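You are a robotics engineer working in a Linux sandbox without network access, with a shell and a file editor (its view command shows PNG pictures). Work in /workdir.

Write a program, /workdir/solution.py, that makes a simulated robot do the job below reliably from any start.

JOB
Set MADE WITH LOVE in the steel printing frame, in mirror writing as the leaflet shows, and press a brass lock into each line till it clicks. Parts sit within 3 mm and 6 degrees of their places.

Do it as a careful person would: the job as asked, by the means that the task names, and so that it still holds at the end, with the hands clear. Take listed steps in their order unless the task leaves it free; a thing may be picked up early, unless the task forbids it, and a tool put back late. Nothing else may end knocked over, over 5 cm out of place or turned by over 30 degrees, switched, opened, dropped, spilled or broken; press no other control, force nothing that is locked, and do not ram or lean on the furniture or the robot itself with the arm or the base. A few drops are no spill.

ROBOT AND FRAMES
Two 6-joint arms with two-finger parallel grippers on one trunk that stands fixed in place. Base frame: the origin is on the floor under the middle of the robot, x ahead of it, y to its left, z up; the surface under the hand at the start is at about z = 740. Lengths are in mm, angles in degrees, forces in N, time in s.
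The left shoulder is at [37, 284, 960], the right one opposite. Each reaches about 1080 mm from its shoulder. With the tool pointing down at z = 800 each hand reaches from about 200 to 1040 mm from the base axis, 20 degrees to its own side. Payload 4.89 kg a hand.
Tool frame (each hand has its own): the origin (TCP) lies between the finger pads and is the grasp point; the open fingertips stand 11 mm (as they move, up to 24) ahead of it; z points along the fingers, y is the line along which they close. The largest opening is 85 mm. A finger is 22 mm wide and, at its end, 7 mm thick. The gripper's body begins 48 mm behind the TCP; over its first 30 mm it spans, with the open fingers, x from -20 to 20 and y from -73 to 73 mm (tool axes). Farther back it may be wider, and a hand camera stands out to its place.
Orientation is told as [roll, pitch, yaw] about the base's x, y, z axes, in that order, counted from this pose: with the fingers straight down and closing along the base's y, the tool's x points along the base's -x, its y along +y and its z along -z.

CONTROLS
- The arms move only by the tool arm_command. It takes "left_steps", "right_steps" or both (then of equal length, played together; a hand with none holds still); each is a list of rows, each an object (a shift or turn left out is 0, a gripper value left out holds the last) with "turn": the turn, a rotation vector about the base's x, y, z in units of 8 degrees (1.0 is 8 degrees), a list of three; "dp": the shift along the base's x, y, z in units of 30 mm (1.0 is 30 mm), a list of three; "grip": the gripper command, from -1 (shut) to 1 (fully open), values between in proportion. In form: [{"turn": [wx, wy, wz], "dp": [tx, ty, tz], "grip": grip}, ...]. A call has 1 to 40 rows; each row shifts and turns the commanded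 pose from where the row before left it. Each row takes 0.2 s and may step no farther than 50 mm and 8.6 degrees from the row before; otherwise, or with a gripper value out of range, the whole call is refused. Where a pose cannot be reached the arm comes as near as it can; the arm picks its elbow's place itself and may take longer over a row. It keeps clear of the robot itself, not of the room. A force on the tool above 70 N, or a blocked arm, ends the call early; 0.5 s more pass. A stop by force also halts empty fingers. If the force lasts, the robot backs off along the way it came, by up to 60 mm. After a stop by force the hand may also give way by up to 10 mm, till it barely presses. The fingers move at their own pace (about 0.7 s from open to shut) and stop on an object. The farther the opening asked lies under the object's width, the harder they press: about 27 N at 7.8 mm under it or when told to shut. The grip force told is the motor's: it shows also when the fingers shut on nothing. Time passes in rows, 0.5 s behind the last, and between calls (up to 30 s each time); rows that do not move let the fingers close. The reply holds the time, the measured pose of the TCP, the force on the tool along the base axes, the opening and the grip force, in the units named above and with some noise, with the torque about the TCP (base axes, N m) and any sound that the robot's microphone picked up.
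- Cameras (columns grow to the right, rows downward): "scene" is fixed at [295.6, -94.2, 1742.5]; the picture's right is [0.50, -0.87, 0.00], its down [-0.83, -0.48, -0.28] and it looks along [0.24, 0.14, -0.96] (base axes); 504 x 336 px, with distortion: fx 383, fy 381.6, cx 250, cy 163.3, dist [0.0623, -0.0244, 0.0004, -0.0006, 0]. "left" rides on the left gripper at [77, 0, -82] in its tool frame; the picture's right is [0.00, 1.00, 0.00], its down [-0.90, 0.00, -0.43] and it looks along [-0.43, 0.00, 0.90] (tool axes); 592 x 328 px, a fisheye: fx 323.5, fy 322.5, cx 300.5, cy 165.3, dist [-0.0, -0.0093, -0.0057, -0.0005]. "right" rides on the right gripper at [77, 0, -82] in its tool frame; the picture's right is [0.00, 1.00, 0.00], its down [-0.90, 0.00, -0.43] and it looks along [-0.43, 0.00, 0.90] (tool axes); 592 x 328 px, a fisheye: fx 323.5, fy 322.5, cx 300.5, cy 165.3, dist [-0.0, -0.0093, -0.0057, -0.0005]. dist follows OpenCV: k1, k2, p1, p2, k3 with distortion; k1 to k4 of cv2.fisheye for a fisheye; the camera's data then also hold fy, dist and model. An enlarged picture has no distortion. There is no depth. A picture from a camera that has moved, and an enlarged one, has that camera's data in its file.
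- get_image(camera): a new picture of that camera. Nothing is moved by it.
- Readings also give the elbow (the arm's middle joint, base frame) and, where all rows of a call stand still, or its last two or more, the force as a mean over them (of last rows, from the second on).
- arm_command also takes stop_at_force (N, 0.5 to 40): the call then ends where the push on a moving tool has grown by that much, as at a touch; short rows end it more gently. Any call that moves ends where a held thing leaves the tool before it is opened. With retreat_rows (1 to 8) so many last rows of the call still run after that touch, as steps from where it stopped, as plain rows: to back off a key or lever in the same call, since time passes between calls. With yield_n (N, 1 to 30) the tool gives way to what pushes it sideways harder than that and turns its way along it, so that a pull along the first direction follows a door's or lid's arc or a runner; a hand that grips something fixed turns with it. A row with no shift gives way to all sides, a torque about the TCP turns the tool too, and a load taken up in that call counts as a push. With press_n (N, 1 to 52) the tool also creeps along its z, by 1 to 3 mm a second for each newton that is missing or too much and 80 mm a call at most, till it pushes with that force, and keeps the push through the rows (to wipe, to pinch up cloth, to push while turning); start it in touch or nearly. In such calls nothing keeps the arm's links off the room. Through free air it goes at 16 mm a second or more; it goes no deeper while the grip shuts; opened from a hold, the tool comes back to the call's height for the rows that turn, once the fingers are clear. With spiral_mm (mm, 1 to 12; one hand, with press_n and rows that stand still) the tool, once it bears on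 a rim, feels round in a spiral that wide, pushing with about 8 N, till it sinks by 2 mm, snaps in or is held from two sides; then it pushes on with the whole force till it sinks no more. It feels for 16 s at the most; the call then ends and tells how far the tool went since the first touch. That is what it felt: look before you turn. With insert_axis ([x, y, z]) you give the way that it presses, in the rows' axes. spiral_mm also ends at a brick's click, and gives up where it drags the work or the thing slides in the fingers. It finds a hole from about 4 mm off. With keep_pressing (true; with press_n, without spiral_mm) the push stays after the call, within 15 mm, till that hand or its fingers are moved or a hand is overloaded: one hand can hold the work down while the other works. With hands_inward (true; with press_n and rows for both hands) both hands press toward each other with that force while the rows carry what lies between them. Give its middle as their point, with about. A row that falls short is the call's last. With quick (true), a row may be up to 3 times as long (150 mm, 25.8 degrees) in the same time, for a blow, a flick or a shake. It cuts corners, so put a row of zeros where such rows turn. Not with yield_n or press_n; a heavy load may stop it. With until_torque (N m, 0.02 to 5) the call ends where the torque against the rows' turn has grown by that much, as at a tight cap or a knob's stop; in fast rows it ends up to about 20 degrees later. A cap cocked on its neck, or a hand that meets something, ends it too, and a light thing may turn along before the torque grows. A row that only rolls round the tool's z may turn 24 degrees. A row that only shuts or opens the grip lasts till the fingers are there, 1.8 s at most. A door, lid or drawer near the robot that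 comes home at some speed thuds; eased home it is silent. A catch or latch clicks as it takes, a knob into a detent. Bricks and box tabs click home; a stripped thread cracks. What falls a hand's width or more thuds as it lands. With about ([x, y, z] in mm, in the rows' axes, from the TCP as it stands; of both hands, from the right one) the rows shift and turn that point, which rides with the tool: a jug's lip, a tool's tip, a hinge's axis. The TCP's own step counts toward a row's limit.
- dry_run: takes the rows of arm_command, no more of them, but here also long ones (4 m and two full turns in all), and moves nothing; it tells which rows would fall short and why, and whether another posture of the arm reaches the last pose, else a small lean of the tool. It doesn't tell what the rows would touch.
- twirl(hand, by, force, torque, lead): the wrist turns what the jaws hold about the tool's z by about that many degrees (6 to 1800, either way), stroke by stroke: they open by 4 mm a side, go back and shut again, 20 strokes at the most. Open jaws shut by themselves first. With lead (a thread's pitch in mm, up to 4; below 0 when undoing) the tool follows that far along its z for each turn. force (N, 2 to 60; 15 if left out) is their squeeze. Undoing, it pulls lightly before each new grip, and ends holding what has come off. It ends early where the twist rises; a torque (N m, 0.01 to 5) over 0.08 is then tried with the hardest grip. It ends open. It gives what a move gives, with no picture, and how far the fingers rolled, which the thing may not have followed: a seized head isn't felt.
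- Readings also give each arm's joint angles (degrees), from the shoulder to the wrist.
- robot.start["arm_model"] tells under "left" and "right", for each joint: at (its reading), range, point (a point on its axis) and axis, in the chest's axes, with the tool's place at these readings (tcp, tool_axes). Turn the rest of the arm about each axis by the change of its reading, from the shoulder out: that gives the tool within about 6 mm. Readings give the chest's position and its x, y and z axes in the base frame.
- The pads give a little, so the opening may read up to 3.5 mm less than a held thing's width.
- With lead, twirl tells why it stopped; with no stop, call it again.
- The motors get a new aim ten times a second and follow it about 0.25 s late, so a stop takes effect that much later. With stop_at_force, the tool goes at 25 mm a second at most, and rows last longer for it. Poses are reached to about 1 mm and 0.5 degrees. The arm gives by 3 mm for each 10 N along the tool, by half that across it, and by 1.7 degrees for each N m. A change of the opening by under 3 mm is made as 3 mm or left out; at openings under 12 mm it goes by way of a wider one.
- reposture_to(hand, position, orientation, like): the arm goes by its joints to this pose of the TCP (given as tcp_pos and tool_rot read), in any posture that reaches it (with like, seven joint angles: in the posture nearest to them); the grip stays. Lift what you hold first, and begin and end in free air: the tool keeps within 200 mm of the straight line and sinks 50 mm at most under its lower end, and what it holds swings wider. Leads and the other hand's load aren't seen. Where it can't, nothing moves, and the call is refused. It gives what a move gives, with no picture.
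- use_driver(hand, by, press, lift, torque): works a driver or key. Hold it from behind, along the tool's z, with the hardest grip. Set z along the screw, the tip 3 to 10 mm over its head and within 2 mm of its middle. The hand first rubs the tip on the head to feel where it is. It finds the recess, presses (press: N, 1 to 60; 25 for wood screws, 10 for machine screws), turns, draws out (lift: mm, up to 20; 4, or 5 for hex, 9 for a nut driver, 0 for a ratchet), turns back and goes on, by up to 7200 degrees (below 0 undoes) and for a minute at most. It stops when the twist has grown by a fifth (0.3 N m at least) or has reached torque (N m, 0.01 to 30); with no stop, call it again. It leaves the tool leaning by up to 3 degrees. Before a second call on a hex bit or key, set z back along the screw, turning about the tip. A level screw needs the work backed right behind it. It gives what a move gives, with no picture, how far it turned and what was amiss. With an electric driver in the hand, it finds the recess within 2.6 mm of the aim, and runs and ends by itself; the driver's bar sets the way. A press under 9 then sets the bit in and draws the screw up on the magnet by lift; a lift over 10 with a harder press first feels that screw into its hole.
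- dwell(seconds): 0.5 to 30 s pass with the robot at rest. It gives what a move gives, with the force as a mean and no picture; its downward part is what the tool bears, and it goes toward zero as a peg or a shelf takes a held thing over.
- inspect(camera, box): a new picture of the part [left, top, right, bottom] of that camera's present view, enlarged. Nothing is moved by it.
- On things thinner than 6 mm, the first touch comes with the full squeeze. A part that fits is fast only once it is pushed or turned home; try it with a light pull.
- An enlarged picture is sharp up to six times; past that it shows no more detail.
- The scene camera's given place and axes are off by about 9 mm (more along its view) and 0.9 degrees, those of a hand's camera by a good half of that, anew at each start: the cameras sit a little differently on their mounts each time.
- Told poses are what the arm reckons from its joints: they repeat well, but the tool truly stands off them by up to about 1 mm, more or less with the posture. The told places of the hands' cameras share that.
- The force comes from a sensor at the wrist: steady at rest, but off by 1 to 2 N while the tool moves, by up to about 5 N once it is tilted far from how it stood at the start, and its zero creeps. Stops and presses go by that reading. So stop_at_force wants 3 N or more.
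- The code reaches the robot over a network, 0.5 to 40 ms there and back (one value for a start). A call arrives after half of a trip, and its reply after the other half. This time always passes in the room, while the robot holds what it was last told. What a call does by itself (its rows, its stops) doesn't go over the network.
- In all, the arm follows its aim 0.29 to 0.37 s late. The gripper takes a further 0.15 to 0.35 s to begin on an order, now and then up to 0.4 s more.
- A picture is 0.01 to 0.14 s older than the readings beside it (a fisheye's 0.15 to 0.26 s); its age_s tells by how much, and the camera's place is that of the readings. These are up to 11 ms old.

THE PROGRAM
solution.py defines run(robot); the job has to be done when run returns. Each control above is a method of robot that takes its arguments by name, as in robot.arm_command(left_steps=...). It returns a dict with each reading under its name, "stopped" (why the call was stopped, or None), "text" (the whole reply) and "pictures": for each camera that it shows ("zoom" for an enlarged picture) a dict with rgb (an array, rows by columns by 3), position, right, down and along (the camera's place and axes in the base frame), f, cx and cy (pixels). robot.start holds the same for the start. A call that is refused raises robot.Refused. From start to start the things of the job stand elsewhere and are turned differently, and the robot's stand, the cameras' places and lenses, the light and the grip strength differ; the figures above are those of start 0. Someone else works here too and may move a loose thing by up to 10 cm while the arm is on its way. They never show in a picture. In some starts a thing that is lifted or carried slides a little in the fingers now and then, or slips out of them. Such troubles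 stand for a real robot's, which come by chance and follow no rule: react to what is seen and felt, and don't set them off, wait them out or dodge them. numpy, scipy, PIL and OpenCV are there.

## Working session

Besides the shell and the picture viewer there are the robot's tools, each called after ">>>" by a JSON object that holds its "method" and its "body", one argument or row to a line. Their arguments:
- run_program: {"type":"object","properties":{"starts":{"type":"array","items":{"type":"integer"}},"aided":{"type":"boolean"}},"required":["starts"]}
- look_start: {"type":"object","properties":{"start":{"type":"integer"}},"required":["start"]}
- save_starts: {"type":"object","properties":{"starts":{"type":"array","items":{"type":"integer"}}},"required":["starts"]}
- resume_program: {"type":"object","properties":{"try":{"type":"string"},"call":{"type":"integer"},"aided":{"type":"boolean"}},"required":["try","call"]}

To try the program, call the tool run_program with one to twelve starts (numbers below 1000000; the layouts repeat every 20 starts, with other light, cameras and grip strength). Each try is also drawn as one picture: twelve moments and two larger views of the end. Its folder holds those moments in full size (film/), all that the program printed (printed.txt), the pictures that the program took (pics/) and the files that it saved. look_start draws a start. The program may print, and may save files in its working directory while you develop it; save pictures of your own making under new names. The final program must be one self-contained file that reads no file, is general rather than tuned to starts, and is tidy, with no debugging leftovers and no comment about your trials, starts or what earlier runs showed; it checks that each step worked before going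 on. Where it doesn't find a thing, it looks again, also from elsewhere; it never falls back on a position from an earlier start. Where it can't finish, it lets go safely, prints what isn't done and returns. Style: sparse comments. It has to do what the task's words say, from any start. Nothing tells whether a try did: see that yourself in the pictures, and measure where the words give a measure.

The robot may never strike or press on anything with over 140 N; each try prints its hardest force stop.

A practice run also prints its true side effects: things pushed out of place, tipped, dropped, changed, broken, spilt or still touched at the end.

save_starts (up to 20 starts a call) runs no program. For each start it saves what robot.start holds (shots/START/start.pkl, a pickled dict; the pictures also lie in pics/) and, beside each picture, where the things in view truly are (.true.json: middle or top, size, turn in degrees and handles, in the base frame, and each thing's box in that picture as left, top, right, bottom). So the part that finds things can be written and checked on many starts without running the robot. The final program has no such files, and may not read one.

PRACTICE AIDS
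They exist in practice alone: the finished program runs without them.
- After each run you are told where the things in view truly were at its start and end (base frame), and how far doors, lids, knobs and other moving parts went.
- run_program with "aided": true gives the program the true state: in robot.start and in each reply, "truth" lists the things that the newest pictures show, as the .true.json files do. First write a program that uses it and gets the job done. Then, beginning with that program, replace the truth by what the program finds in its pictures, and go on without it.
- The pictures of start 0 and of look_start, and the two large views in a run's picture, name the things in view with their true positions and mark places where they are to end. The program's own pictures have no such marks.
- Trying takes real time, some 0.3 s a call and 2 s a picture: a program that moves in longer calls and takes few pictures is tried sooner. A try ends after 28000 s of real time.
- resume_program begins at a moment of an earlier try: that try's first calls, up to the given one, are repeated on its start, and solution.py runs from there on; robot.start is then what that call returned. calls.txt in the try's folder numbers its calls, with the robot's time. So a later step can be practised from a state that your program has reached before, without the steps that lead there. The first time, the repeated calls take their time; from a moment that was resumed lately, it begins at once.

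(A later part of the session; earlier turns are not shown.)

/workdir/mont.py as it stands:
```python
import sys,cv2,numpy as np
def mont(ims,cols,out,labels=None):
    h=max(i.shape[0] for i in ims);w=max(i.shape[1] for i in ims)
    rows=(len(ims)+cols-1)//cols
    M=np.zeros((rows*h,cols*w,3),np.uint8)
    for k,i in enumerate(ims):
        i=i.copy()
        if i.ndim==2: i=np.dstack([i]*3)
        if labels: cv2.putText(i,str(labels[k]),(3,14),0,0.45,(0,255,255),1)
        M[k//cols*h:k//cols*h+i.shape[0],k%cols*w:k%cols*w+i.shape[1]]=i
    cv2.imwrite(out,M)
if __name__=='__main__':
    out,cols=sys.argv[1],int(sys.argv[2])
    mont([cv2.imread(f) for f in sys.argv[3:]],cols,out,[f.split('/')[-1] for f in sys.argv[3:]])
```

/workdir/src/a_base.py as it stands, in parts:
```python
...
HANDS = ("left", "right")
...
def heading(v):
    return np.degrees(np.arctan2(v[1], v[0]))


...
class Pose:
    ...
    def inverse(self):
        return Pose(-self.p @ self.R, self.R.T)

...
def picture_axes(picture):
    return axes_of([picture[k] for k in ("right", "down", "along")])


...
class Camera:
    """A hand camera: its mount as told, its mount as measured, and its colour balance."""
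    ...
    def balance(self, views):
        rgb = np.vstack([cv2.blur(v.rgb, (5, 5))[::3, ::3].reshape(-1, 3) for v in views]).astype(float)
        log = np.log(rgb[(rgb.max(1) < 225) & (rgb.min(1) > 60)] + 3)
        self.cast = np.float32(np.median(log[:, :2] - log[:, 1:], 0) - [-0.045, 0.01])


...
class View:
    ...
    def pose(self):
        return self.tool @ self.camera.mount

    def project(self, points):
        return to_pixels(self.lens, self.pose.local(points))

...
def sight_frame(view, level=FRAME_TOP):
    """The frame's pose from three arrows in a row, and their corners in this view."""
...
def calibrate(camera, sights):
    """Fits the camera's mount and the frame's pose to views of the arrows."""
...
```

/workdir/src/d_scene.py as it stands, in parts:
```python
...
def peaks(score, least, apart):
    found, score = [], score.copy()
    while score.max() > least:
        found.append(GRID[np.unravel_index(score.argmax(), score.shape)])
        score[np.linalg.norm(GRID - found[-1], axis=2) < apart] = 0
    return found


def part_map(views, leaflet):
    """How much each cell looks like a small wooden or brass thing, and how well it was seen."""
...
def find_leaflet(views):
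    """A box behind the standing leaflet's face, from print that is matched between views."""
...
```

View /workdir/view/a.png

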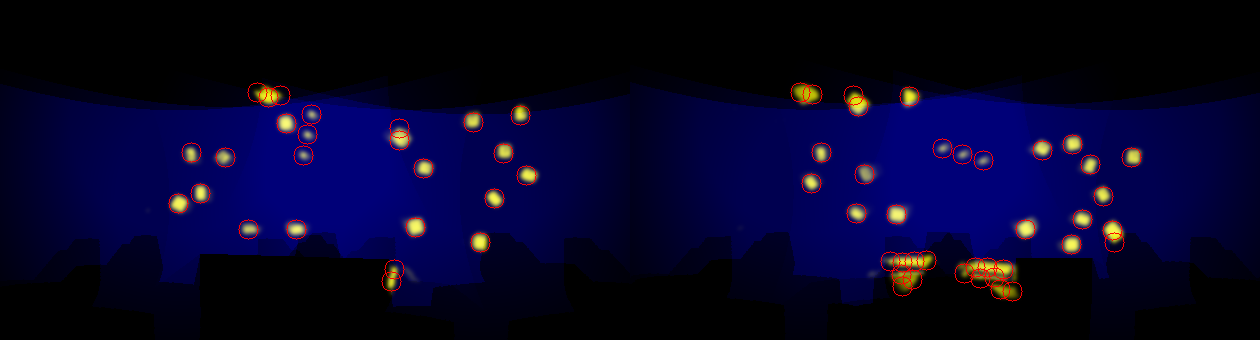

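>>> {"method": "run_program", "body": {
  "starts": [20,21,22,23,24,25,26,27,28,29],
  "aided": true
}}

```text
start 20: the program ran to its end; ended at 185 s after 111 calls; force stops 0; side effects: none; picture: runs/008_start20/film.png
truly, at the start (base frame, mm): steel printing frame middle [541.0, 57.0, 747.0], turned -102.0 degrees; letter m block middle [444.0, -88.0, 758.0], turned 59.0 degrees; letter a block middle [748.0, 338.0, 752.0], turned 81.0 degrees; letter d block middle [612.0, 438.0, 760.0], turned -25.0 degrees; letter e block middle [488.0, 424.0, 760.0], turned 83.0 degrees; letter w block middle [533.0, 181.0, 757.0], turned -139.0 degrees; letter i block middle [717.0, -121.0, 760.0], turned -174.0 degrees; letter t block middle [596.0, 230.0, 760.0], turned -14.0 degrees; letter h block middle [501.0, 327.0, 760.0], turned -1.0 degrees; letter l block middle [719.0, -28.0, 755.0], turned 3.0 degrees; letter o block middle [713.0, 210.0, 760.0], turned -165.0 degrees; letter v block middle [666.0, -261.0, 760.0], turned 60.0 degrees; letter e block middle [573.0, -173.0, 760.0], turned -136.0 degrees; brass lock middle [659.0, 368.0, 757.0], turned 130.0 degrees; brass lock middle [505.0, -48.0, 757.0], turned -86.0 degrees; brass lock middle [645.0, -218.0, 757.0], turned 91.0 degrees
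truly, at the end (base frame, mm): steel printing frame middle [541.0, 57.0, 747.0], turned -102.0 degrees; letter m block middle [444.0, -88.0, 758.0], turned 59.0 degrees; letter a block middle [748.0, 338.0, 752.0], turned 81.0 degrees; letter d block middle [612.0, 438.0, 760.0], turned -25.0 degrees; letter e block middle [488.0, 424.0, 760.0], turned 83.0 degrees; letter w block middle [533.0, 181.0, 757.0], turned -139.0 degrees; letter i block middle [717.0, -121.0, 760.0], turned -174.0 degrees; letter t block middle [596.0, 230.0, 760.0], turned -14.0 degrees; letter h block middle [501.0, 327.0, 760.0], turned -1.0 degrees; letter l block middle [719.0, -28.0, 755.0], turned 3.0 degrees; letter o block middle [713.0, 210.0, 760.0], turned -165.0 degrees; letter v block middle [666.0, -261.0, 760.0], turned 60.0 degrees; letter e block middle [573.0, -173.0, 760.0], turned -136.0 degrees; brass lock middle [659.0, 368.0, 757.0], turned 130.0 degrees; brass lock middle [505.0, -48.0, 757.0], turned -86.0 degrees; brass lock middle [645.0, -218.0, 757.0], turned 91.0 degrees
rows [[527.   0. 755.]]
spare [[ 560.  394.  758.]
 [ 568. -236.  758.]
 [ 568.  -12.  758.]
 [ 528.   -4.  758.]
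 [ 486.    6.  758.]
 [ 512.  188.  758.]]

start 21: the program ran to its end; ended at 147 s after 97 calls; force stops 0; side effects: none; picture: runs/008_start21/film.png
truly, at the start (base frame, mm): steel printing frame middle [610.0, -69.0, 747.0], turned 111.0 degrees; letter m block middle [599.0, -343.0, 760.0], turned -34.0 degrees; letter a block middle [597.0, 170.0, 760.0], turned 70.0 degrees; letter d block middle [549.0, 247.0, 760.0], turned -151.0 degrees; letter e block middle [685.0, 57.0, 760.0], turned 118.0 degrees; letter w block middle [682.0, 173.0, 760.0], turned 154.0 degrees; letter i block middle [503.0, -222.0, 760.0], turned -107.0 degrees; letter t block middle [686.0, 284.0, 760.0], turned -91.0 degrees; letter h block middle [769.0, 168.0, 760.0], turned 105.0 degrees; letter l block middle [556.0, -211.0, 760.0], turned 154.0 degrees; letter o block middle [608.0, 290.0, 760.0], turned 6.0 degrees; letter v block middle [545.0, -435.0, 760.0], turned 79.0 degrees; letter e block middle [609.0, -213.0, 760.0], turned -46.0 degrees; brass lock middle [730.0, 240.0, 757.0], turned -114.0 degrees; brass lock middle [802.0, -249.0, 752.0], turned 95.0 degrees; brass lock middle [635.0, -276.0, 757.0], turned 172.0 degrees
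truly, at the end (base frame, mm): steel printing frame middle [610.0, -69.0, 747.0], turned 111.0 degrees; letter m block middle [599.0, -343.0, 760.0], turned -34.0 degrees; letter a block middle [597.0, 170.0, 760.0], turned 70.0 degrees; letter d block middle [549.0, 247.0, 760.0], turned -151.0 degrees; letter e block middle [685.0, 57.0, 760.0], turned 118.0 degrees; letter w block middle [682.0, 173.0, 760.0], turned 154.0 degrees; letter i block middle [503.0, -222.0, 760.0], turned -107.0 degrees; letter t block middle [686.0, 284.0, 760.0], turned -91.0 degrees; letter h block middle [769.0, 168.0, 760.0], turned 105.0 degrees; letter l block middle [556.0, -211.0, 760.0], turned 154.0 degrees; letter o block middle [608.0, 290.0, 760.0], turned 6.0 degrees; letter v block middle [545.0, -435.0, 760.0], turned 79.0 degrees; letter e block middle [609.0, -213.0, 760.0], turned -46.0 degrees; brass lock middle [730.0, 240.0, 757.0], turned -114.0 degrees; brass lock middle [802.0, -249.0, 752.0], turned 95.0 degrees; brass lock middle [635.0, -276.0, 757.0], turned 172.0 degrees
rows [[587.  -2. 755.]]
spare [[ 618.  258.  758.]
 [ 614. -390.  758.]
 [ 546.  -24.  758.]
 [ 586.   -6.  758.]
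 [ 626.    8.  758.]]

start 22: the program crashed; ended at 2 s after 1 calls; force stops 0; side effects: none; picture: runs/008_start22/film.png
truly, at the start (base frame, mm): steel printing frame middle [690.0, 140.0, 747.0], turned 0.0 degrees; letter m block middle [514.0, -173.0, 760.0], turned -59.0 degrees; letter a block middle [602.0, 350.0, 760.0], turned -152.0 degrees; letter d block middle [764.0, 392.0, 760.0], turned -16.0 degrees; letter e block middle [520.0, 316.0, 760.0], turned 176.0 degrees; letter w block middle [731.0, 449.0, 760.0], turned 84.0 degrees; letter i block middle [544.0, -2.0, 760.0], turned 51.0 degrees; letter t block middle [624.0, 253.0, 760.0], turned 119.0 degrees; letter h block middle [703.0, 340.0, 760.0], turned 86.0 degrees; letter l block middle [624.0, -30.0, 760.0], turned 71.0 degrees; letter o block middle [688.0, 300.0, 760.0], turned 89.0 degrees; letter v block middle [501.0, -37.0, 760.0], turned 13.0 degrees; letter e block middle [544.0, -102.0, 760.0], turned -24.0 degrees; brass lock middle [508.0, 367.0, 757.0], turned -52.0 degrees; brass lock middle [638.0, 23.0, 753.0], turned 156.0 degrees; brass lock middle [699.0, -182.0, 757.0], turned 27.0 degrees
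truly, at the end (base frame, mm): steel printing frame middle [690.0, 140.0, 747.0], turned 0.0 degrees; letter m block middle [514.0, -173.0, 760.0], turned -59.0 degrees; letter a block middle [602.0, 350.0, 760.0], turned -152.0 degrees; letter d block middle [764.0, 392.0, 760.0], turned -16.0 degrees; letter e block middle [520.0, 316.0, 760.0], turned 176.0 degrees; letter w block middle [731.0, 449.0, 760.0], turned 84.0 degrees; letter i block middle [544.0, -2.0, 760.0], turned 51.0 degrees; letter t block middle [624.0, 253.0, 760.0], turned 119.0 degrees; letter h block middle [703.0, 340.0, 760.0], turned 86.0 degrees; letter l block middle [624.0, -30.0, 760.0], turned 71.0 degrees; letter o block middle [688.0, 300.0, 760.0], turned 89.0 degrees; letter v block middle [501.0, -37.0, 760.0], turned 13.0 degrees; letter e block middle [544.0, -102.0, 760.0], turned -24.0 degrees; brass lock middle [508.0, 367.0, 757.0], turned -52.0 degrees; brass lock middle [638.0, 23.0, 753.0], turned 156.0 degrees; brass lock middle [699.0, -182.0, 757.0], turned 27.0 degrees
Traceback (most recent call last):
  File "solution.py", line 847, in run
    park(hands['right'])
    ~~~~^^^^^^^^^^^^^^^^
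  File "solution.py", line 846, in <lambda>
    park=lambda hand: hand.travel(Pose([430,hand.sign*470,1000],DOWN),obs)
                      ~~~~~~~~~~~^^^^^^^^^^^^^^^^^^^^^^^^^^^^^^^^^^^^^^^^^
  File "solution.py", line 707, in travel
    self.go(*vias, target, pace=30 if self.load else 45)
    ~~~~~~~^^^^^^^^^^^^^^^^^^^^^^^^^^^^^^^^^^^^^^^^^^^^^
  File "solution.py", line 685, in go
    raise Trouble(f"the {self.side} arm was stopped: {stopped}")
<run_path>.Trouble: the right arm was stopped: stopped in row 9 (right hand): the arm was blocked; the commanded pose is now the measured one

start 23: the program ran to its end; ended at 177 s after 109 calls; force stops 0; side effects: none; picture: runs/008_start23/film.png
truly, at the start (base frame, mm): steel printing frame middle [561.0, 81.0, 747.0], turned -109.0 degrees; letter m block middle [680.0, -190.0, 760.0], turned -42.0 degrees; letter a block middle [520.0, 434.0, 760.0], turned -139.0 degrees; letter d block middle [768.0, 287.0, 760.0], turned 168.0 degrees; letter e block middle [667.0, 289.0, 760.0], turned 11.0 degrees; letter w block middle [785.0, 400.0, 758.0], turned -48.0 degrees; letter i block middle [736.0, -206.0, 760.0], turned -177.0 degrees; letter t block middle [722.0, 274.0, 760.0], turned 80.0 degrees; letter h block middle [611.0, 223.0, 760.0], turned -163.0 degrees; letter l block middle [598.0, -18.0, 748.0], turned -151.0 degrees; letter o block middle [725.0, 173.0, 755.0], turned -32.0 degrees; letter v block middle [566.0, -212.0, 760.0], turned -59.0 degrees; letter e block middle [534.0, -17.0, 752.0], turned 3.0 degrees; brass lock middle [584.0, 303.0, 757.0], turned -159.0 degrees; brass lock middle [639.0, -289.0, 757.0], turned 20.0 degrees; brass lock middle [655.0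, -233.0, 757.0], turned -165.0 degrees
truly, at the end (base frame, mm): steel printing frame middle [561.0, 81.0, 747.0], turned -109.0 degrees; letter m block middle [680.0, -190.0, 760.0], turned -42.0 degrees; letter a block middle [520.0, 434.0, 760.0], turned -139.0 degrees; letter d block middle [768.0, 287.0, 760.0], turned 168.0 degrees; letter e block middle [667.0, 289.0, 760.0], turned 11.0 degrees; letter w block middle [785.0, 400.0, 758.0], turned -48.0 degrees; letter i block middle [736.0, -206.0, 760.0], turned -177.0 degrees; letter t block middle [722.0, 274.0, 760.0], turned 80.0 degrees; letter h block middle [611.0, 223.0, 760.0], turned -163.0 degrees; letter l block middle [598.0, -18.0, 748.0], turned -151.0 degrees; letter o block middle [725.0, 173.0, 755.0], turned -32.0 degrees; letter v block middle [566.0, -212.0, 760.0], turned -59.0 degrees; letter e block middle [534.0, -17.0, 752.0], turned 3.0 degrees; brass lock middle [584.0, 303.0, 757.0], turned -159.0 degrees; brass lock middle [639.0, -289.0, 757.0], turned 20.0 degrees; brass lock middle [655.0, -233.0, 757.0], turned -165.0 degrees
rows [[539.  25. 755.]]
spare [[ 620.  384.  758.]
 [ 616. -242.  758.]
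 [ 530.    4.  758.]
 [ 500.   40.  758.]
 [ 538.   28.  758.]
 [ 578.   14.  758.]]

start 24: the program ran to its end; ended at 158 s after 101 calls; force stops 0; side effects: none; picture: runs/008_start24/film.png
truly, at the start (base frame, mm): steel printing frame middle [597.0, 63.0, 747.0], turned -90.0 degrees; letter m block middle [639.0, -128.0, 760.0], turned 17.0 degrees; letter a block middle [653.0, 206.0, 760.0], turned -168.0 degrees; letter d block middle [556.0, 245.0, 760.0], turned -67.0 degrees; letter e block middle [614.0, 329.0, 760.0], turned -82.0 degrees; letter w block middle [506.0, 373.0, 760.0], turned 105.0 degrees; letter i block middle [533.0, -167.0, 760.0], turned 178.0 degrees; letter t block middle [485.0, 172.0, 752.0], turned 162.0 degrees; letter h block middle [686.0, 288.0, 760.0], turned -45.0 degrees; letter l block middle [669.0, -21.0, 748.0], turned -8.0 degrees; letter o block middle [694.0, 381.0, 760.0], turned -124.0 degrees; letter v block middle [479.0, -249.0, 760.0], turned -172.0 degrees; letter e block middle [454.0, -21.0, 752.0], turned -145.0 degrees; brass lock middle [431.0, 304.0, 752.0], turned 69.0 degrees; brass lock middle [634.0, -173.0, 757.0], turned 87.0 degrees; brass lock middle [610.0, -219.0, 757.0], turned 165.0 degrees
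truly, at the end (base frame, mm): steel printing frame middle [597.0, 63.0, 747.0], turned -90.0 degrees; letter m block middle [639.0, -128.0, 760.0], turned 17.0 degrees; letter a block middle [653.0, 206.0, 760.0], turned -168.0 degrees; letter d block middle [556.0, 245.0, 760.0], turned -67.0 degrees; letter e block middle [614.0, 329.0, 760.0], turned -82.0 degrees; letter w block middle [506.0, 373.0, 760.0], turned 105.0 degrees; letter i block middle [533.0, -167.0, 760.0], turned 178.0 degrees; letter t block middle [485.0, 172.0, 752.0], turned 162.0 degrees; letter h block middle [686.0, 288.0, 760.0], turned -45.0 degrees; letter l block middle [669.0, -21.0, 748.0], turned -8.0 degrees; letter o block middle [694.0, 381.0, 760.0], turned -124.0 degrees; letter v block middle [479.0, -249.0, 760.0], turned -172.0 degrees; letter e block middle [454.0, -21.0, 752.0], turned -145.0 degrees; brass lock middle [431.0, 304.0, 752.0], turned 69.0 degrees; brass lock middle [634.0, -173.0, 757.0], turned 87.0 degrees; brass lock middle [610.0, -219.0, 757.0], turned 165.0 degrees
rows [[597.  -0. 755.]]
spare [[ 572.  382.  758.]
 [ 564. -240.  758.]
 [ 638.    0.  758.]
 [ 554.    0.  758.]
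 [ 596.    0.  758.]]

start 25: the program ran to its end; ended at 160 s after 103 calls; force stops 0; side effects: none; picture: runs/008_start25/film.png
truly, at the start (base frame, mm): steel printing frame middle [613.0, 22.0, 747.0], turned -56.0 degrees; letter m block middle [525.0, -196.0, 760.0], turned 20.0 degrees; letter a block middle [676.0, 331.0, 760.0], turned -67.0 degrees; letter d block middle [521.0, 225.0, 760.0], turned -104.0 degrees; letter e block middle [717.0, 287.0, 760.0], turned 170.0 degrees; letter w block middle [566.0, 251.0, 760.0], turned 117.0 degrees; letter i block middle [686.0, -112.0, 760.0], turned 133.0 degrees; letter t block middle [609.0, 238.0, 760.0], turned -82.0 degrees; letter h block middle [438.0, 188.0, 757.0], turned 65.0 degrees; letter l block middle [623.0, -226.0, 760.0], turned -39.0 degrees; letter o block middle [575.0, 388.0, 760.0], turned -85.0 degrees; letter v block middle [426.0, -133.0, 752.0], turned 66.0 degrees; letter e block middle [619.0, -308.0, 760.0], turned 80.0 degrees; brass lock middle [513.0, 336.0, 757.0], turned -127.0 degrees; brass lock middle [685.0, -160.0, 757.0], turned -167.0 degrees; brass lock middle [487.0, -301.0, 757.0], turned 112.0 degrees
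truly, at the end (base frame, mm): steel printing frame middle [613.0, 22.0, 747.0], turned -56.0 degrees; letter m block middle [525.0, -196.0, 760.0], turned 20.0 degrees; letter a block middle [676.0, 331.0, 760.0], turned -67.0 degrees; letter d block middle [521.0, 225.0, 760.0], turned -104.0 degrees; letter e block middle [717.0, 287.0, 760.0], turned 170.0 degrees; letter w block middle [566.0, 251.0, 760.0], turned 117.0 degrees; letter i block middle [686.0, -112.0, 760.0], turned 133.0 degrees; letter t block middle [609.0, 238.0, 760.0], turned -82.0 degrees; letter h block middle [438.0, 188.0, 757.0], turned 65.0 degrees; letter l block middle [623.0, -226.0, 760.0], turned -39.0 degrees; letter o block middle [575.0, 388.0, 760.0], turned -85.0 degrees; letter v block middle [426.0, -133.0, 752.0], turned 66.0 degrees; letter e block middle [619.0, -308.0, 760.0], turned 80.0 degrees; brass lock middle [513.0, 336.0, 757.0], turned -127.0 degrees; brass lock middle [685.0, -160.0, 757.0], turned -167.0 degrees; brass lock middle [487.0, -301.0, 757.0], turned 112.0 degrees
rows [[648. -35. 755.]]
spare [[ 560.  336.  758.]
 [ 566. -290.  758.]
 [ 682.  -12.  758.]
 [ 612.  -60.  758.]
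 [ 648.  -36.  758.]
 [ 438.  162.  758.]]

start 26: the program ran to its end; ended at 162 s after 101 calls; force stops 0; side effects: none; picture: runs/008_start26/film.png
truly, at the start (base frame, mm): steel printing frame middle [594.0, -9.0, 747.0], turned -91.0 degrees; letter m block middle [623.0, -120.0, 757.0], turned 121.0 degrees; letter a block middle [652.0, 275.0, 760.0], turned -41.0 degrees; letter d block middle [700.0, 300.0, 760.0], turned -156.0 degrees; letter e block middle [616.0, 142.0, 760.0], turned 135.0 degrees; letter w block middle [503.0, 302.0, 760.0], turned -94.0 degrees; letter i block middle [470.0, -294.0, 760.0], turned 58.0 degrees; letter t block middle [658.0, 101.0, 760.0], turned -109.0 degrees; letter h block middle [500.0, 149.0, 760.0], turned 89.0 degrees; letter l block middle [705.0, -131.0, 760.0], turned -174.0 degrees; letter o block middle [705.0, 146.0, 760.0], turned 119.0 degrees; letter v block middle [515.0, -351.0, 760.0], turned 176.0 degrees; letter e block middle [498.0, -130.0, 760.0], turned -94.0 degrees; brass lock middle [427.0, 172.0, 748.0], turned -155.0 degrees; brass lock middle [675.0, -316.0, 757.0], turned 24.0 degrees; brass lock middle [704.0, -263.0, 757.0], turned 1.0 degrees
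truly, at the end (base frame, mm): steel printing frame middle [594.0, -9.0, 747.0], turned -91.0 degrees; letter m block middle [623.0, -120.0, 757.0], turned 121.0 degrees; letter a block middle [652.0, 275.0, 760.0], turned -41.0 degrees; letter d block middle [700.0, 300.0, 760.0], turned -156.0 degrees; letter e block middle [616.0, 142.0, 760.0], turned 135.0 degrees; letter w block middle [503.0, 302.0, 760.0], turned -94.0 degrees; letter i block middle [470.0, -294.0, 760.0], turned 58.0 degrees; letter t block middle [658.0, 101.0, 760.0], turned -109.0 degrees; letter h block middle [500.0, 149.0, 760.0], turned 89.0 degrees; letter l block middle [705.0, -131.0, 760.0], turned -174.0 degrees; letter o block middle [705.0, 146.0, 760.0], turned 119.0 degrees; letter v block middle [515.0, -351.0, 760.0], turned 176.0 degrees; letter e block middle [498.0, -130.0, 760.0], turned -94.0 degrees; brass lock middle [427.0, 172.0, 748.0], turned -155.0 degrees; brass lock middle [675.0, -316.0, 757.0], turned 24.0 degrees; brass lock middle [704.0, -263.0, 757.0], turned 1.0 degrees
rows [[596. -65. 755.]]
spare [[ 564. -332.  758.]
 [ 564.  288.  758.]
 [ 548.  -68.  758.]
 [ 592.  -70.  758.]
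 [ 630.  -72.  758.]]

start 27: the program ran to its end; ended at 160 s after 103 calls; force stops 0; side effects: none; picture: runs/008_start27/film.png
truly, at the start (base frame, mm): steel printing frame middle [510.0, 65.0, 747.0], turned -18.0 degrees; letter m block middle [690.0, -84.0, 760.0], turned -8.0 degrees; letter a block middle [546.0, 265.0, 760.0], turned -79.0 degrees; letter d block middle [590.0, 299.0, 760.0], turned -110.0 degrees; letter e block middle [648.0, 325.0, 760.0], turned 119.0 degrees; letter w block middle [722.0, 347.0, 760.0], turned -140.0 degrees; letter i block middle [458.0, -63.0, 760.0], turned -89.0 degrees; letter t block middle [556.0, 203.0, 760.0], turned 148.0 degrees; letter h block middle [752.0, 264.0, 755.0], turned 179.0 degrees; letter l block middle [688.0, -164.0, 760.0], turned 147.0 degrees; letter o block middle [719.0, 173.0, 755.0], turned 32.0 degrees; letter v block middle [471.0, -164.0, 760.0], turned 141.0 degrees; letter e block middle [625.0, -257.0, 760.0], turned 123.0 degrees; brass lock middle [698.0, 285.0, 757.0], turned 161.0 degrees; brass lock middle [608.0, -147.0, 757.0], turned 111.0 degrees; brass lock middle [452.0, -271.0, 757.0], turned 18.0 degrees
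truly, at the end (base frame, mm): steel printing frame middle [510.0, 65.0, 747.0], turned -18.0 degrees; letter m block middle [690.0, -84.0, 760.0], turned -8.0 degrees; letter a block middle [546.0, 265.0, 760.0], turned -79.0 degrees; letter d block middle [590.0, 299.0, 760.0], turned -110.0 degrees; letter e block middle [648.0, 325.0, 760.0], turned 119.0 degrees; letter w block middle [722.0, 347.0, 760.0], turned -140.0 degrees; letter i block middle [458.0, -63.0, 760.0], turned -89.0 degrees; letter t block middle [556.0, 203.0, 760.0], turned 148.0 degrees; letter h block middle [752.0, 264.0, 755.0], turned 179.0 degrees; letter l block middle [688.0, -164.0, 760.0], turned 147.0 degrees; letter o block middle [719.0, 173.0, 755.0], turned 32.0 degrees; letter v block middle [471.0, -164.0, 760.0], turned 141.0 degrees; letter e block middle [625.0, -257.0, 760.0], turned 123.0 degrees; brass lock middle [698.0, 285.0, 757.0], turned 161.0 degrees; brass lock middle [608.0, -147.0, 757.0], turned 111.0 degrees; brass lock middle [452.0, -271.0, 757.0], turned 18.0 degrees
rows [[563.  49. 755.]]
spare [[ 570.  382.  758.]
 [ 568. -240.  758.]
 [ 578.   88.  758.]
 [ 566.   48.  758.]
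 [ 554.    8.  758.]]

start 28: the program crashed; ended at 2 s after 1 calls; force stops 0; side effects: none; picture: runs/008_start28/film.png
truly, at the start (base frame, mm): steel printing frame middle [607.0, 126.0, 747.0], turned -87.0 degrees; letter m block middle [482.0, 5.0, 760.0], turned -174.0 degrees; letter a block middle [508.0, 220.0, 752.0], turned -82.0 degrees; letter d block middle [483.0, 489.0, 760.0], turned -112.0 degrees; letter e block middle [564.0, 227.0, 756.0], turned 148.0 degrees; letter w block middle [483.0, 368.0, 760.0], turned -27.0 degrees; letter i block middle [592.0, -222.0, 760.0], turned 55.0 degrees; letter t block middle [669.0, 390.0, 760.0], turned -58.0 degrees; letter h block middle [736.0, 414.0, 758.0], turned 53.0 degrees; letter l block middle [679.0, 25.0, 755.0], turned 26.0 degrees; letter o block middle [598.0, 393.0, 760.0], turned 178.0 degrees; letter v block middle [678.0, -161.0, 760.0], turned 166.0 degrees; letter e block middle [581.0, -104.0, 760.0], turned -118.0 degrees; brass lock middle [533.0, 356.0, 757.0], turned -14.0 degrees; brass lock middle [522.0, -85.0, 757.0], turned 77.0 degrees; brass lock middle [689.0, -83.0, 757.0], turned -70.0 degrees
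truly, at the end (base frame, mm): steel printing frame middle [607.0, 126.0, 747.0], turned -87.0 degrees; letter m block middle [482.0, 5.0, 760.0], turned -174.0 degrees; letter a block middle [508.0, 220.0, 752.0], turned -82.0 degrees; letter d block middle [483.0, 489.0, 760.0], turned -112.0 degrees; letter e block middle [564.0, 227.0, 756.0], turned 148.0 degrees; letter w block middle [483.0, 368.0, 760.0], turned -27.0 degrees; letter i block middle [592.0, -222.0, 760.0], turned 55.0 degrees; letter t block middle [669.0, 390.0, 760.0], turned -58.0 degrees; letter h block middle [736.0, 414.0, 758.0], turned 53.0 degrees; letter l block middle [679.0, 25.0, 755.0], turned 26.0 degrees; letter o block middle [598.0, 393.0, 760.0], turned 178.0 degrees; letter v block middle [678.0, -161.0, 760.0], turned 166.0 degrees; letter e block middle [581.0, -104.0, 760.0], turned -118.0 degrees; brass lock middle [533.0, 356.0, 757.0], turned -14.0 degrees; brass lock middle [522.0, -85.0, 757.0], turned 77.0 degrees; brass lock middle [689.0, -83.0, 757.0], turned -70.0 degrees
Traceback (most recent call last):
  File "solution.py", line 847, in run
    park(hands['right'])
    ~~~~^^^^^^^^^^^^^^^^
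  File "solution.py", line 846, in <lambda>
    park=lambda hand: hand.travel(Pose([430,hand.sign*470,1000],DOWN),obs)
                      ~~~~~~~~~~~^^^^^^^^^^^^^^^^^^^^^^^^^^^^^^^^^^^^^^^^^
  File "solution.py", line 707, in travel
    self.go(*vias, target, pace=30 if self.load else 45)
    ~~~~~~~^^^^^^^^^^^^^^^^^^^^^^^^^^^^^^^^^^^^^^^^^^^^^
  File "solution.py", line 685, in go
    raise Trouble(f"the {self.side} arm was stopped: {stopped}")
<run_path>.Trouble: the right arm was stopped: stopped in row 10 (right hand): the arm was blocked (forearm on something outside); the commanded pose is now the measured one

start 29: the program crashed; ended at 2 s after 1 calls; force stops 0; side effects: none; picture: runs/008_start29/film.png
truly, at the start (base frame, mm): steel printing frame middle [530.0, 115.0, 747.0], turned -107.0 degrees; letter m block middle [632.0, -186.0, 760.0], turned 159.0 degrees; letter a block middle [732.0, 339.0, 760.0], turned 94.0 degrees; letter d block middle [637.0, 238.0, 752.0], turned -170.0 degrees; letter e block middle [469.0, 363.0, 760.0], turned -35.0 degrees; letter w block middle [704.0, 390.0, 760.0], turned 47.0 degrees; letter i block middle [609.0, -11.0, 760.0], turned 122.0 degrees; letter t block middle [618.0, 318.0, 760.0], turned 160.0 degrees; letter h block middle [498.0, 283.0, 760.0], turned 70.0 degrees; letter l block middle [456.0, -55.0, 760.0], turned -131.0 degrees; letter o block middle [571.0, 257.0, 760.0], turned 63.0 degrees; letter v block middle [590.0, -124.0, 760.0], turned -175.0 degrees; letter e block middle [523.0, -72.0, 760.0], turned 38.0 degrees; brass lock middle [555.0, 358.0, 757.0], turned -144.0 degrees; brass lock middle [438.0, -211.0, 753.0], turned -61.0 degrees;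 brass lock middle [681.0, -123.0, 757.0], turned -60.0 degrees
truly, at the end (base frame, mm): steel printing frame middle [530.0, 115.0, 747.0], turned -107.0 degrees; letter m block middle [632.0, -186.0, 760.0], turned 159.0 degrees; letter a block middle [732.0, 339.0, 760.0], turned 94.0 degrees; letter d block middle [637.0, 238.0, 752.0], turned -170.0 degrees; letter e block middle [469.0, 363.0, 760.0], turned -35.0 degrees; letter w block middle [704.0, 390.0, 760.0], turned 47.0 degrees; letter i block middle [609.0, -11.0, 760.0], turned 122.0 degrees; letter t block middle [618.0, 318.0, 760.0], turned 160.0 degrees; letter h block middle [498.0, 283.0, 760.0], turned 70.0 degrees; letter l block middle [456.0, -55.0, 760.0], turned -131.0 degrees; letter o block middle [571.0, 257.0, 760.0], turned 63.0 degrees; letter v block middle [590.0, -124.0, 760.0], turned -175.0 degrees; letter e block middle [523.0, -72.0, 760.0], turned 38.0 degrees; brass lock middle [555.0, 358.0, 757.0], turned -144.0 degrees; brass lock middle [438.0, -211.0, 753.0], turned -61.0 degrees; brass lock middle [681.0, -123.0, 757.0], turned -60.0 degrees
Traceback (most recent call last):
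  File "solution.py", line 847, in run
    park(hands['right'])
    ~~~~^^^^^^^^^^^^^^^^
  File "solution.py", line 846, in <lambda>
    park=lambda hand: hand.travel(Pose([430,hand.sign*470,1000],DOWN),obs)
                      ~~~~~~~~~~~^^^^^^^^^^^^^^^^^^^^^^^^^^^^^^^^^^^^^^^^^
  File "solution.py", line 707, in travel
    self.go(*vias, target, pace=30 if self.load else 45)
    ~~~~~~~^^^^^^^^^^^^^^^^^^^^^^^^^^^^^^^^^^^^^^^^^^^^^
  File "solution.py", line 685, in go
    raise Trouble(f"the {self.side} arm was stopped: {stopped}")
<run_path>.Trouble: the right arm was stopped: stopped in row 10 (right hand): the arm was blocked (forearm on something outside); the commanded pose is now the measured one
```

```bash
cd /workdir
python - <<'E'
import cv2,glob
from mont import mont
ims=[];lb=[]
for s in (22,28,29):
    for f in [f'runs/008_start{s}/pics/000_scene.png',f'runs/008_start{s}/pics/000_right.png',sorted(glob.glob(f'runs/008_start{s}/film/*'))[-1]]:
        im=cv2.imread(f); ims.append(cv2.resize(im,(500,320))); lb.append(f[5:])
mont(ims,3,'view/a.png',lb)
E
```

```text
(no output)
```

View /workdir/view/a.png

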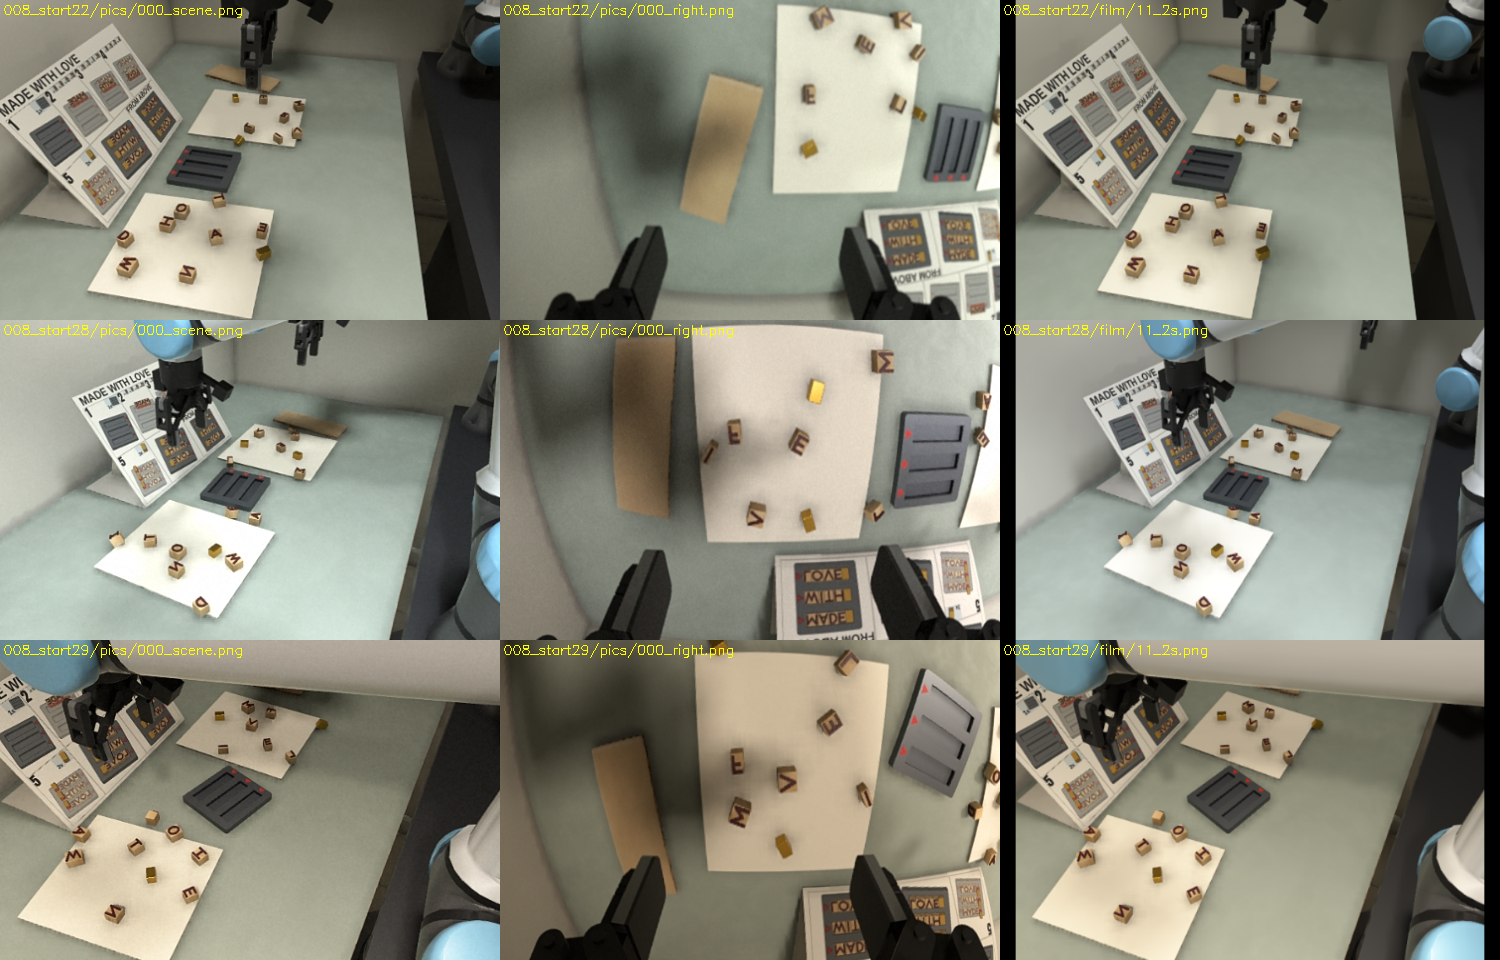

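```bash
cd /workdir
cat >> dev.py <<'E'
def load(s,run='008'):
    L=pickle.load(open(f'runs/{run}_start{s}/log.pkl','rb')); st=pickle.load(open(f'shots/{s%20}/start.pkl','rb'))
    cams={h:Camera(st,h) for h in HANDS}; V=[]
    for p in L[:-1]:
        c=cams[p['hand']]
        if p['name']=='over':
            c.told=c.mount=Pose(p['tcp'],p['Rt']).inverse()@Pose(p['position'],picture_axes(p)) if not hasattr(c,'done') else c.told; c.done=1
        v=View(p,c,Pose(p['tcp'],p['Rt']),p['width']); v.name=p['name']; v.hand=p['hand']; v.truth=p.get('truth'); v.point=p['point']; V.append(v)
    out=[]
    for h in HANDS:
        cams[h].balance([v for v in V if v.hand==h and v.name=='over'])
        S=[(v,sight_frame(v)) for v in V if v.hand==h and v.name=='cal']
        fr,rms=calibrate(cams[h],[(v,*r) for v,r in S if r]); out.append((sum(r is not None for v,r in S),fr,rms))
    return V,cams,out,L[-1]['all']
E
cat > t6.py <<'E'
from dev import *
ims=[]
for s in (20,21,23,24,25,26,27):
    V,cams,out,T=load(s)
    print(s,[(n,f.p.round(1),round(heading(f.R[:,0]),1),round(r,2)) for n,f,r in out],[c.cast.round(2) for c in cams.values()])
    O=[v for v in V if v.name=='over']
    Lf=find_leaflet(O); print('   ',Lf and (Lf.pose.p.round(),Lf.half.round(),Lf.pose.R[:,2]))
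    sc,seen=part_map(O,Lf); P=peaks(sc,.35,24)
    im=np.dstack([np.clip(seen*40,0,120),sc*255,sc*255]).astype(np.uint8)
    for p in P: cv2.circle(im,(int((p[1]+620)/2),int((p[0]-260)/2)),10,(0,0,255),1)
    ims.append(im[20:,40:-40])
    for v in (O[3],O[4]):
        im=v.rgb[...,::-1].copy()
        if Lf:
            c=Lf.corners[[1,3,7,5,1]]; pts=np.vstack([np.linspace(a,b,20) for a,b in zip(c,c[1:])]); pts=pts[pts[:,2]>739]
            for u in v.project(pts): cv2.circle(im,tuple(int(x) for x in u),2,(0,255,0),-1)
        ims.append(cv2.resize(im,(550,305)))
mont(ims[:15],3,'view/a.png')
E
python t6.py
```

```text
20 [(4, array([529.3,   3.1, 754.9]), np.float64(-101.8), np.float64(0.09)), (4, array([530.1,   2.8, 754.8]), np.float64(-102.1), np.float64(0.11))] [array([0.01, 0.09], dtype=float32), array([0.11, 0.15], dtype=float32)]
    (array([866.,  -6., 857.]), array([245., 187.,  30.]), array([-0.87,  0.02,  0.5 ]))
21 [(4, array([591.1, -17.3, 754.7]), np.float64(110.5), np.float64(0.13)), (4, array([590.3, -18.3, 754.6]), np.float64(110.9), np.float64(0.1))] [array([0.06, 0.12], dtype=float32), array([0.  , 0.09], dtype=float32)]
    (array([906., -37., 839.]), array([226., 166.,  30.]), array([-0.87, -0.  ,  0.5 ]))
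23 [(4, array([542.7,  29.1, 754.7]), np.float64(-109.2), np.float64(0.09)), (4, array([541.6,  29.5, 754.5]), np.float64(-109.2), np.float64(0.14))] [array([0.02, 0.09], dtype=float32), array([0.01, 0.08], dtype=float32)]
    (array([894.,  54., 837.]), array([237., 164.,  30.]), array([-0.87, -0.02,  0.5 ]))
24 [(4, array([597.1,   7.4, 754.2]), np.float64(-89.3), np.float64(0.11)), (4, array([597.6,   8. , 755.1]), np.float64(-90.2), np.float64(0.05))] [array([-0.  ,  0.06], dtype=float32), array([0.04, 0.04], dtype=float32)]
    (array([859.,  70., 854.]), array([223., 184.,  30.]), array([-0.86, -0.01,  0.51]))
25 [(4, array([643.8, -23.5, 754.8]), np.float64(-55.7), np.float64(0.12)), (4, array([643.7, -23.3, 754.6]), np.float64(-56.2), np.float64(0.09))] [array([0.03, 0.11], dtype=float32), array([0.  , 0.08], dtype=float32)]
    (array([858.,  87., 857.]), array([238., 188.,  30.]), array([-0.86, -0.04,  0.51]))
26 [(4, array([591.8, -64.3, 754. ]), np.float64(-90.9), np.float64(0.13)), (4, array([593.2, -64.2, 754.8]), np.float64(-91.1), np.float64(0.13))] [array([-0.01,  0.02], dtype=float32), array([0.04, 0.06], dtype=float32)]
    (array([865.,  -4., 859.]), array([243., 191.,  30.]), array([-0.86, -0.03,  0.51]))
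27 [(4, array([562.4,  48.4, 755. ]), np.float64(-17.8), np.float64(0.07)), (4, array([562.1,  48.6, 755. ]), np.float64(-17.5), np.float64(0.12))] [array([0.05, 0.15], dtype=float32), array([0.06, 0.17], dtype=float32)]
    (array([865.,  74., 859.]), array([233., 189.,  30.]), array([-0.87, -0.  ,  0.49]))
```

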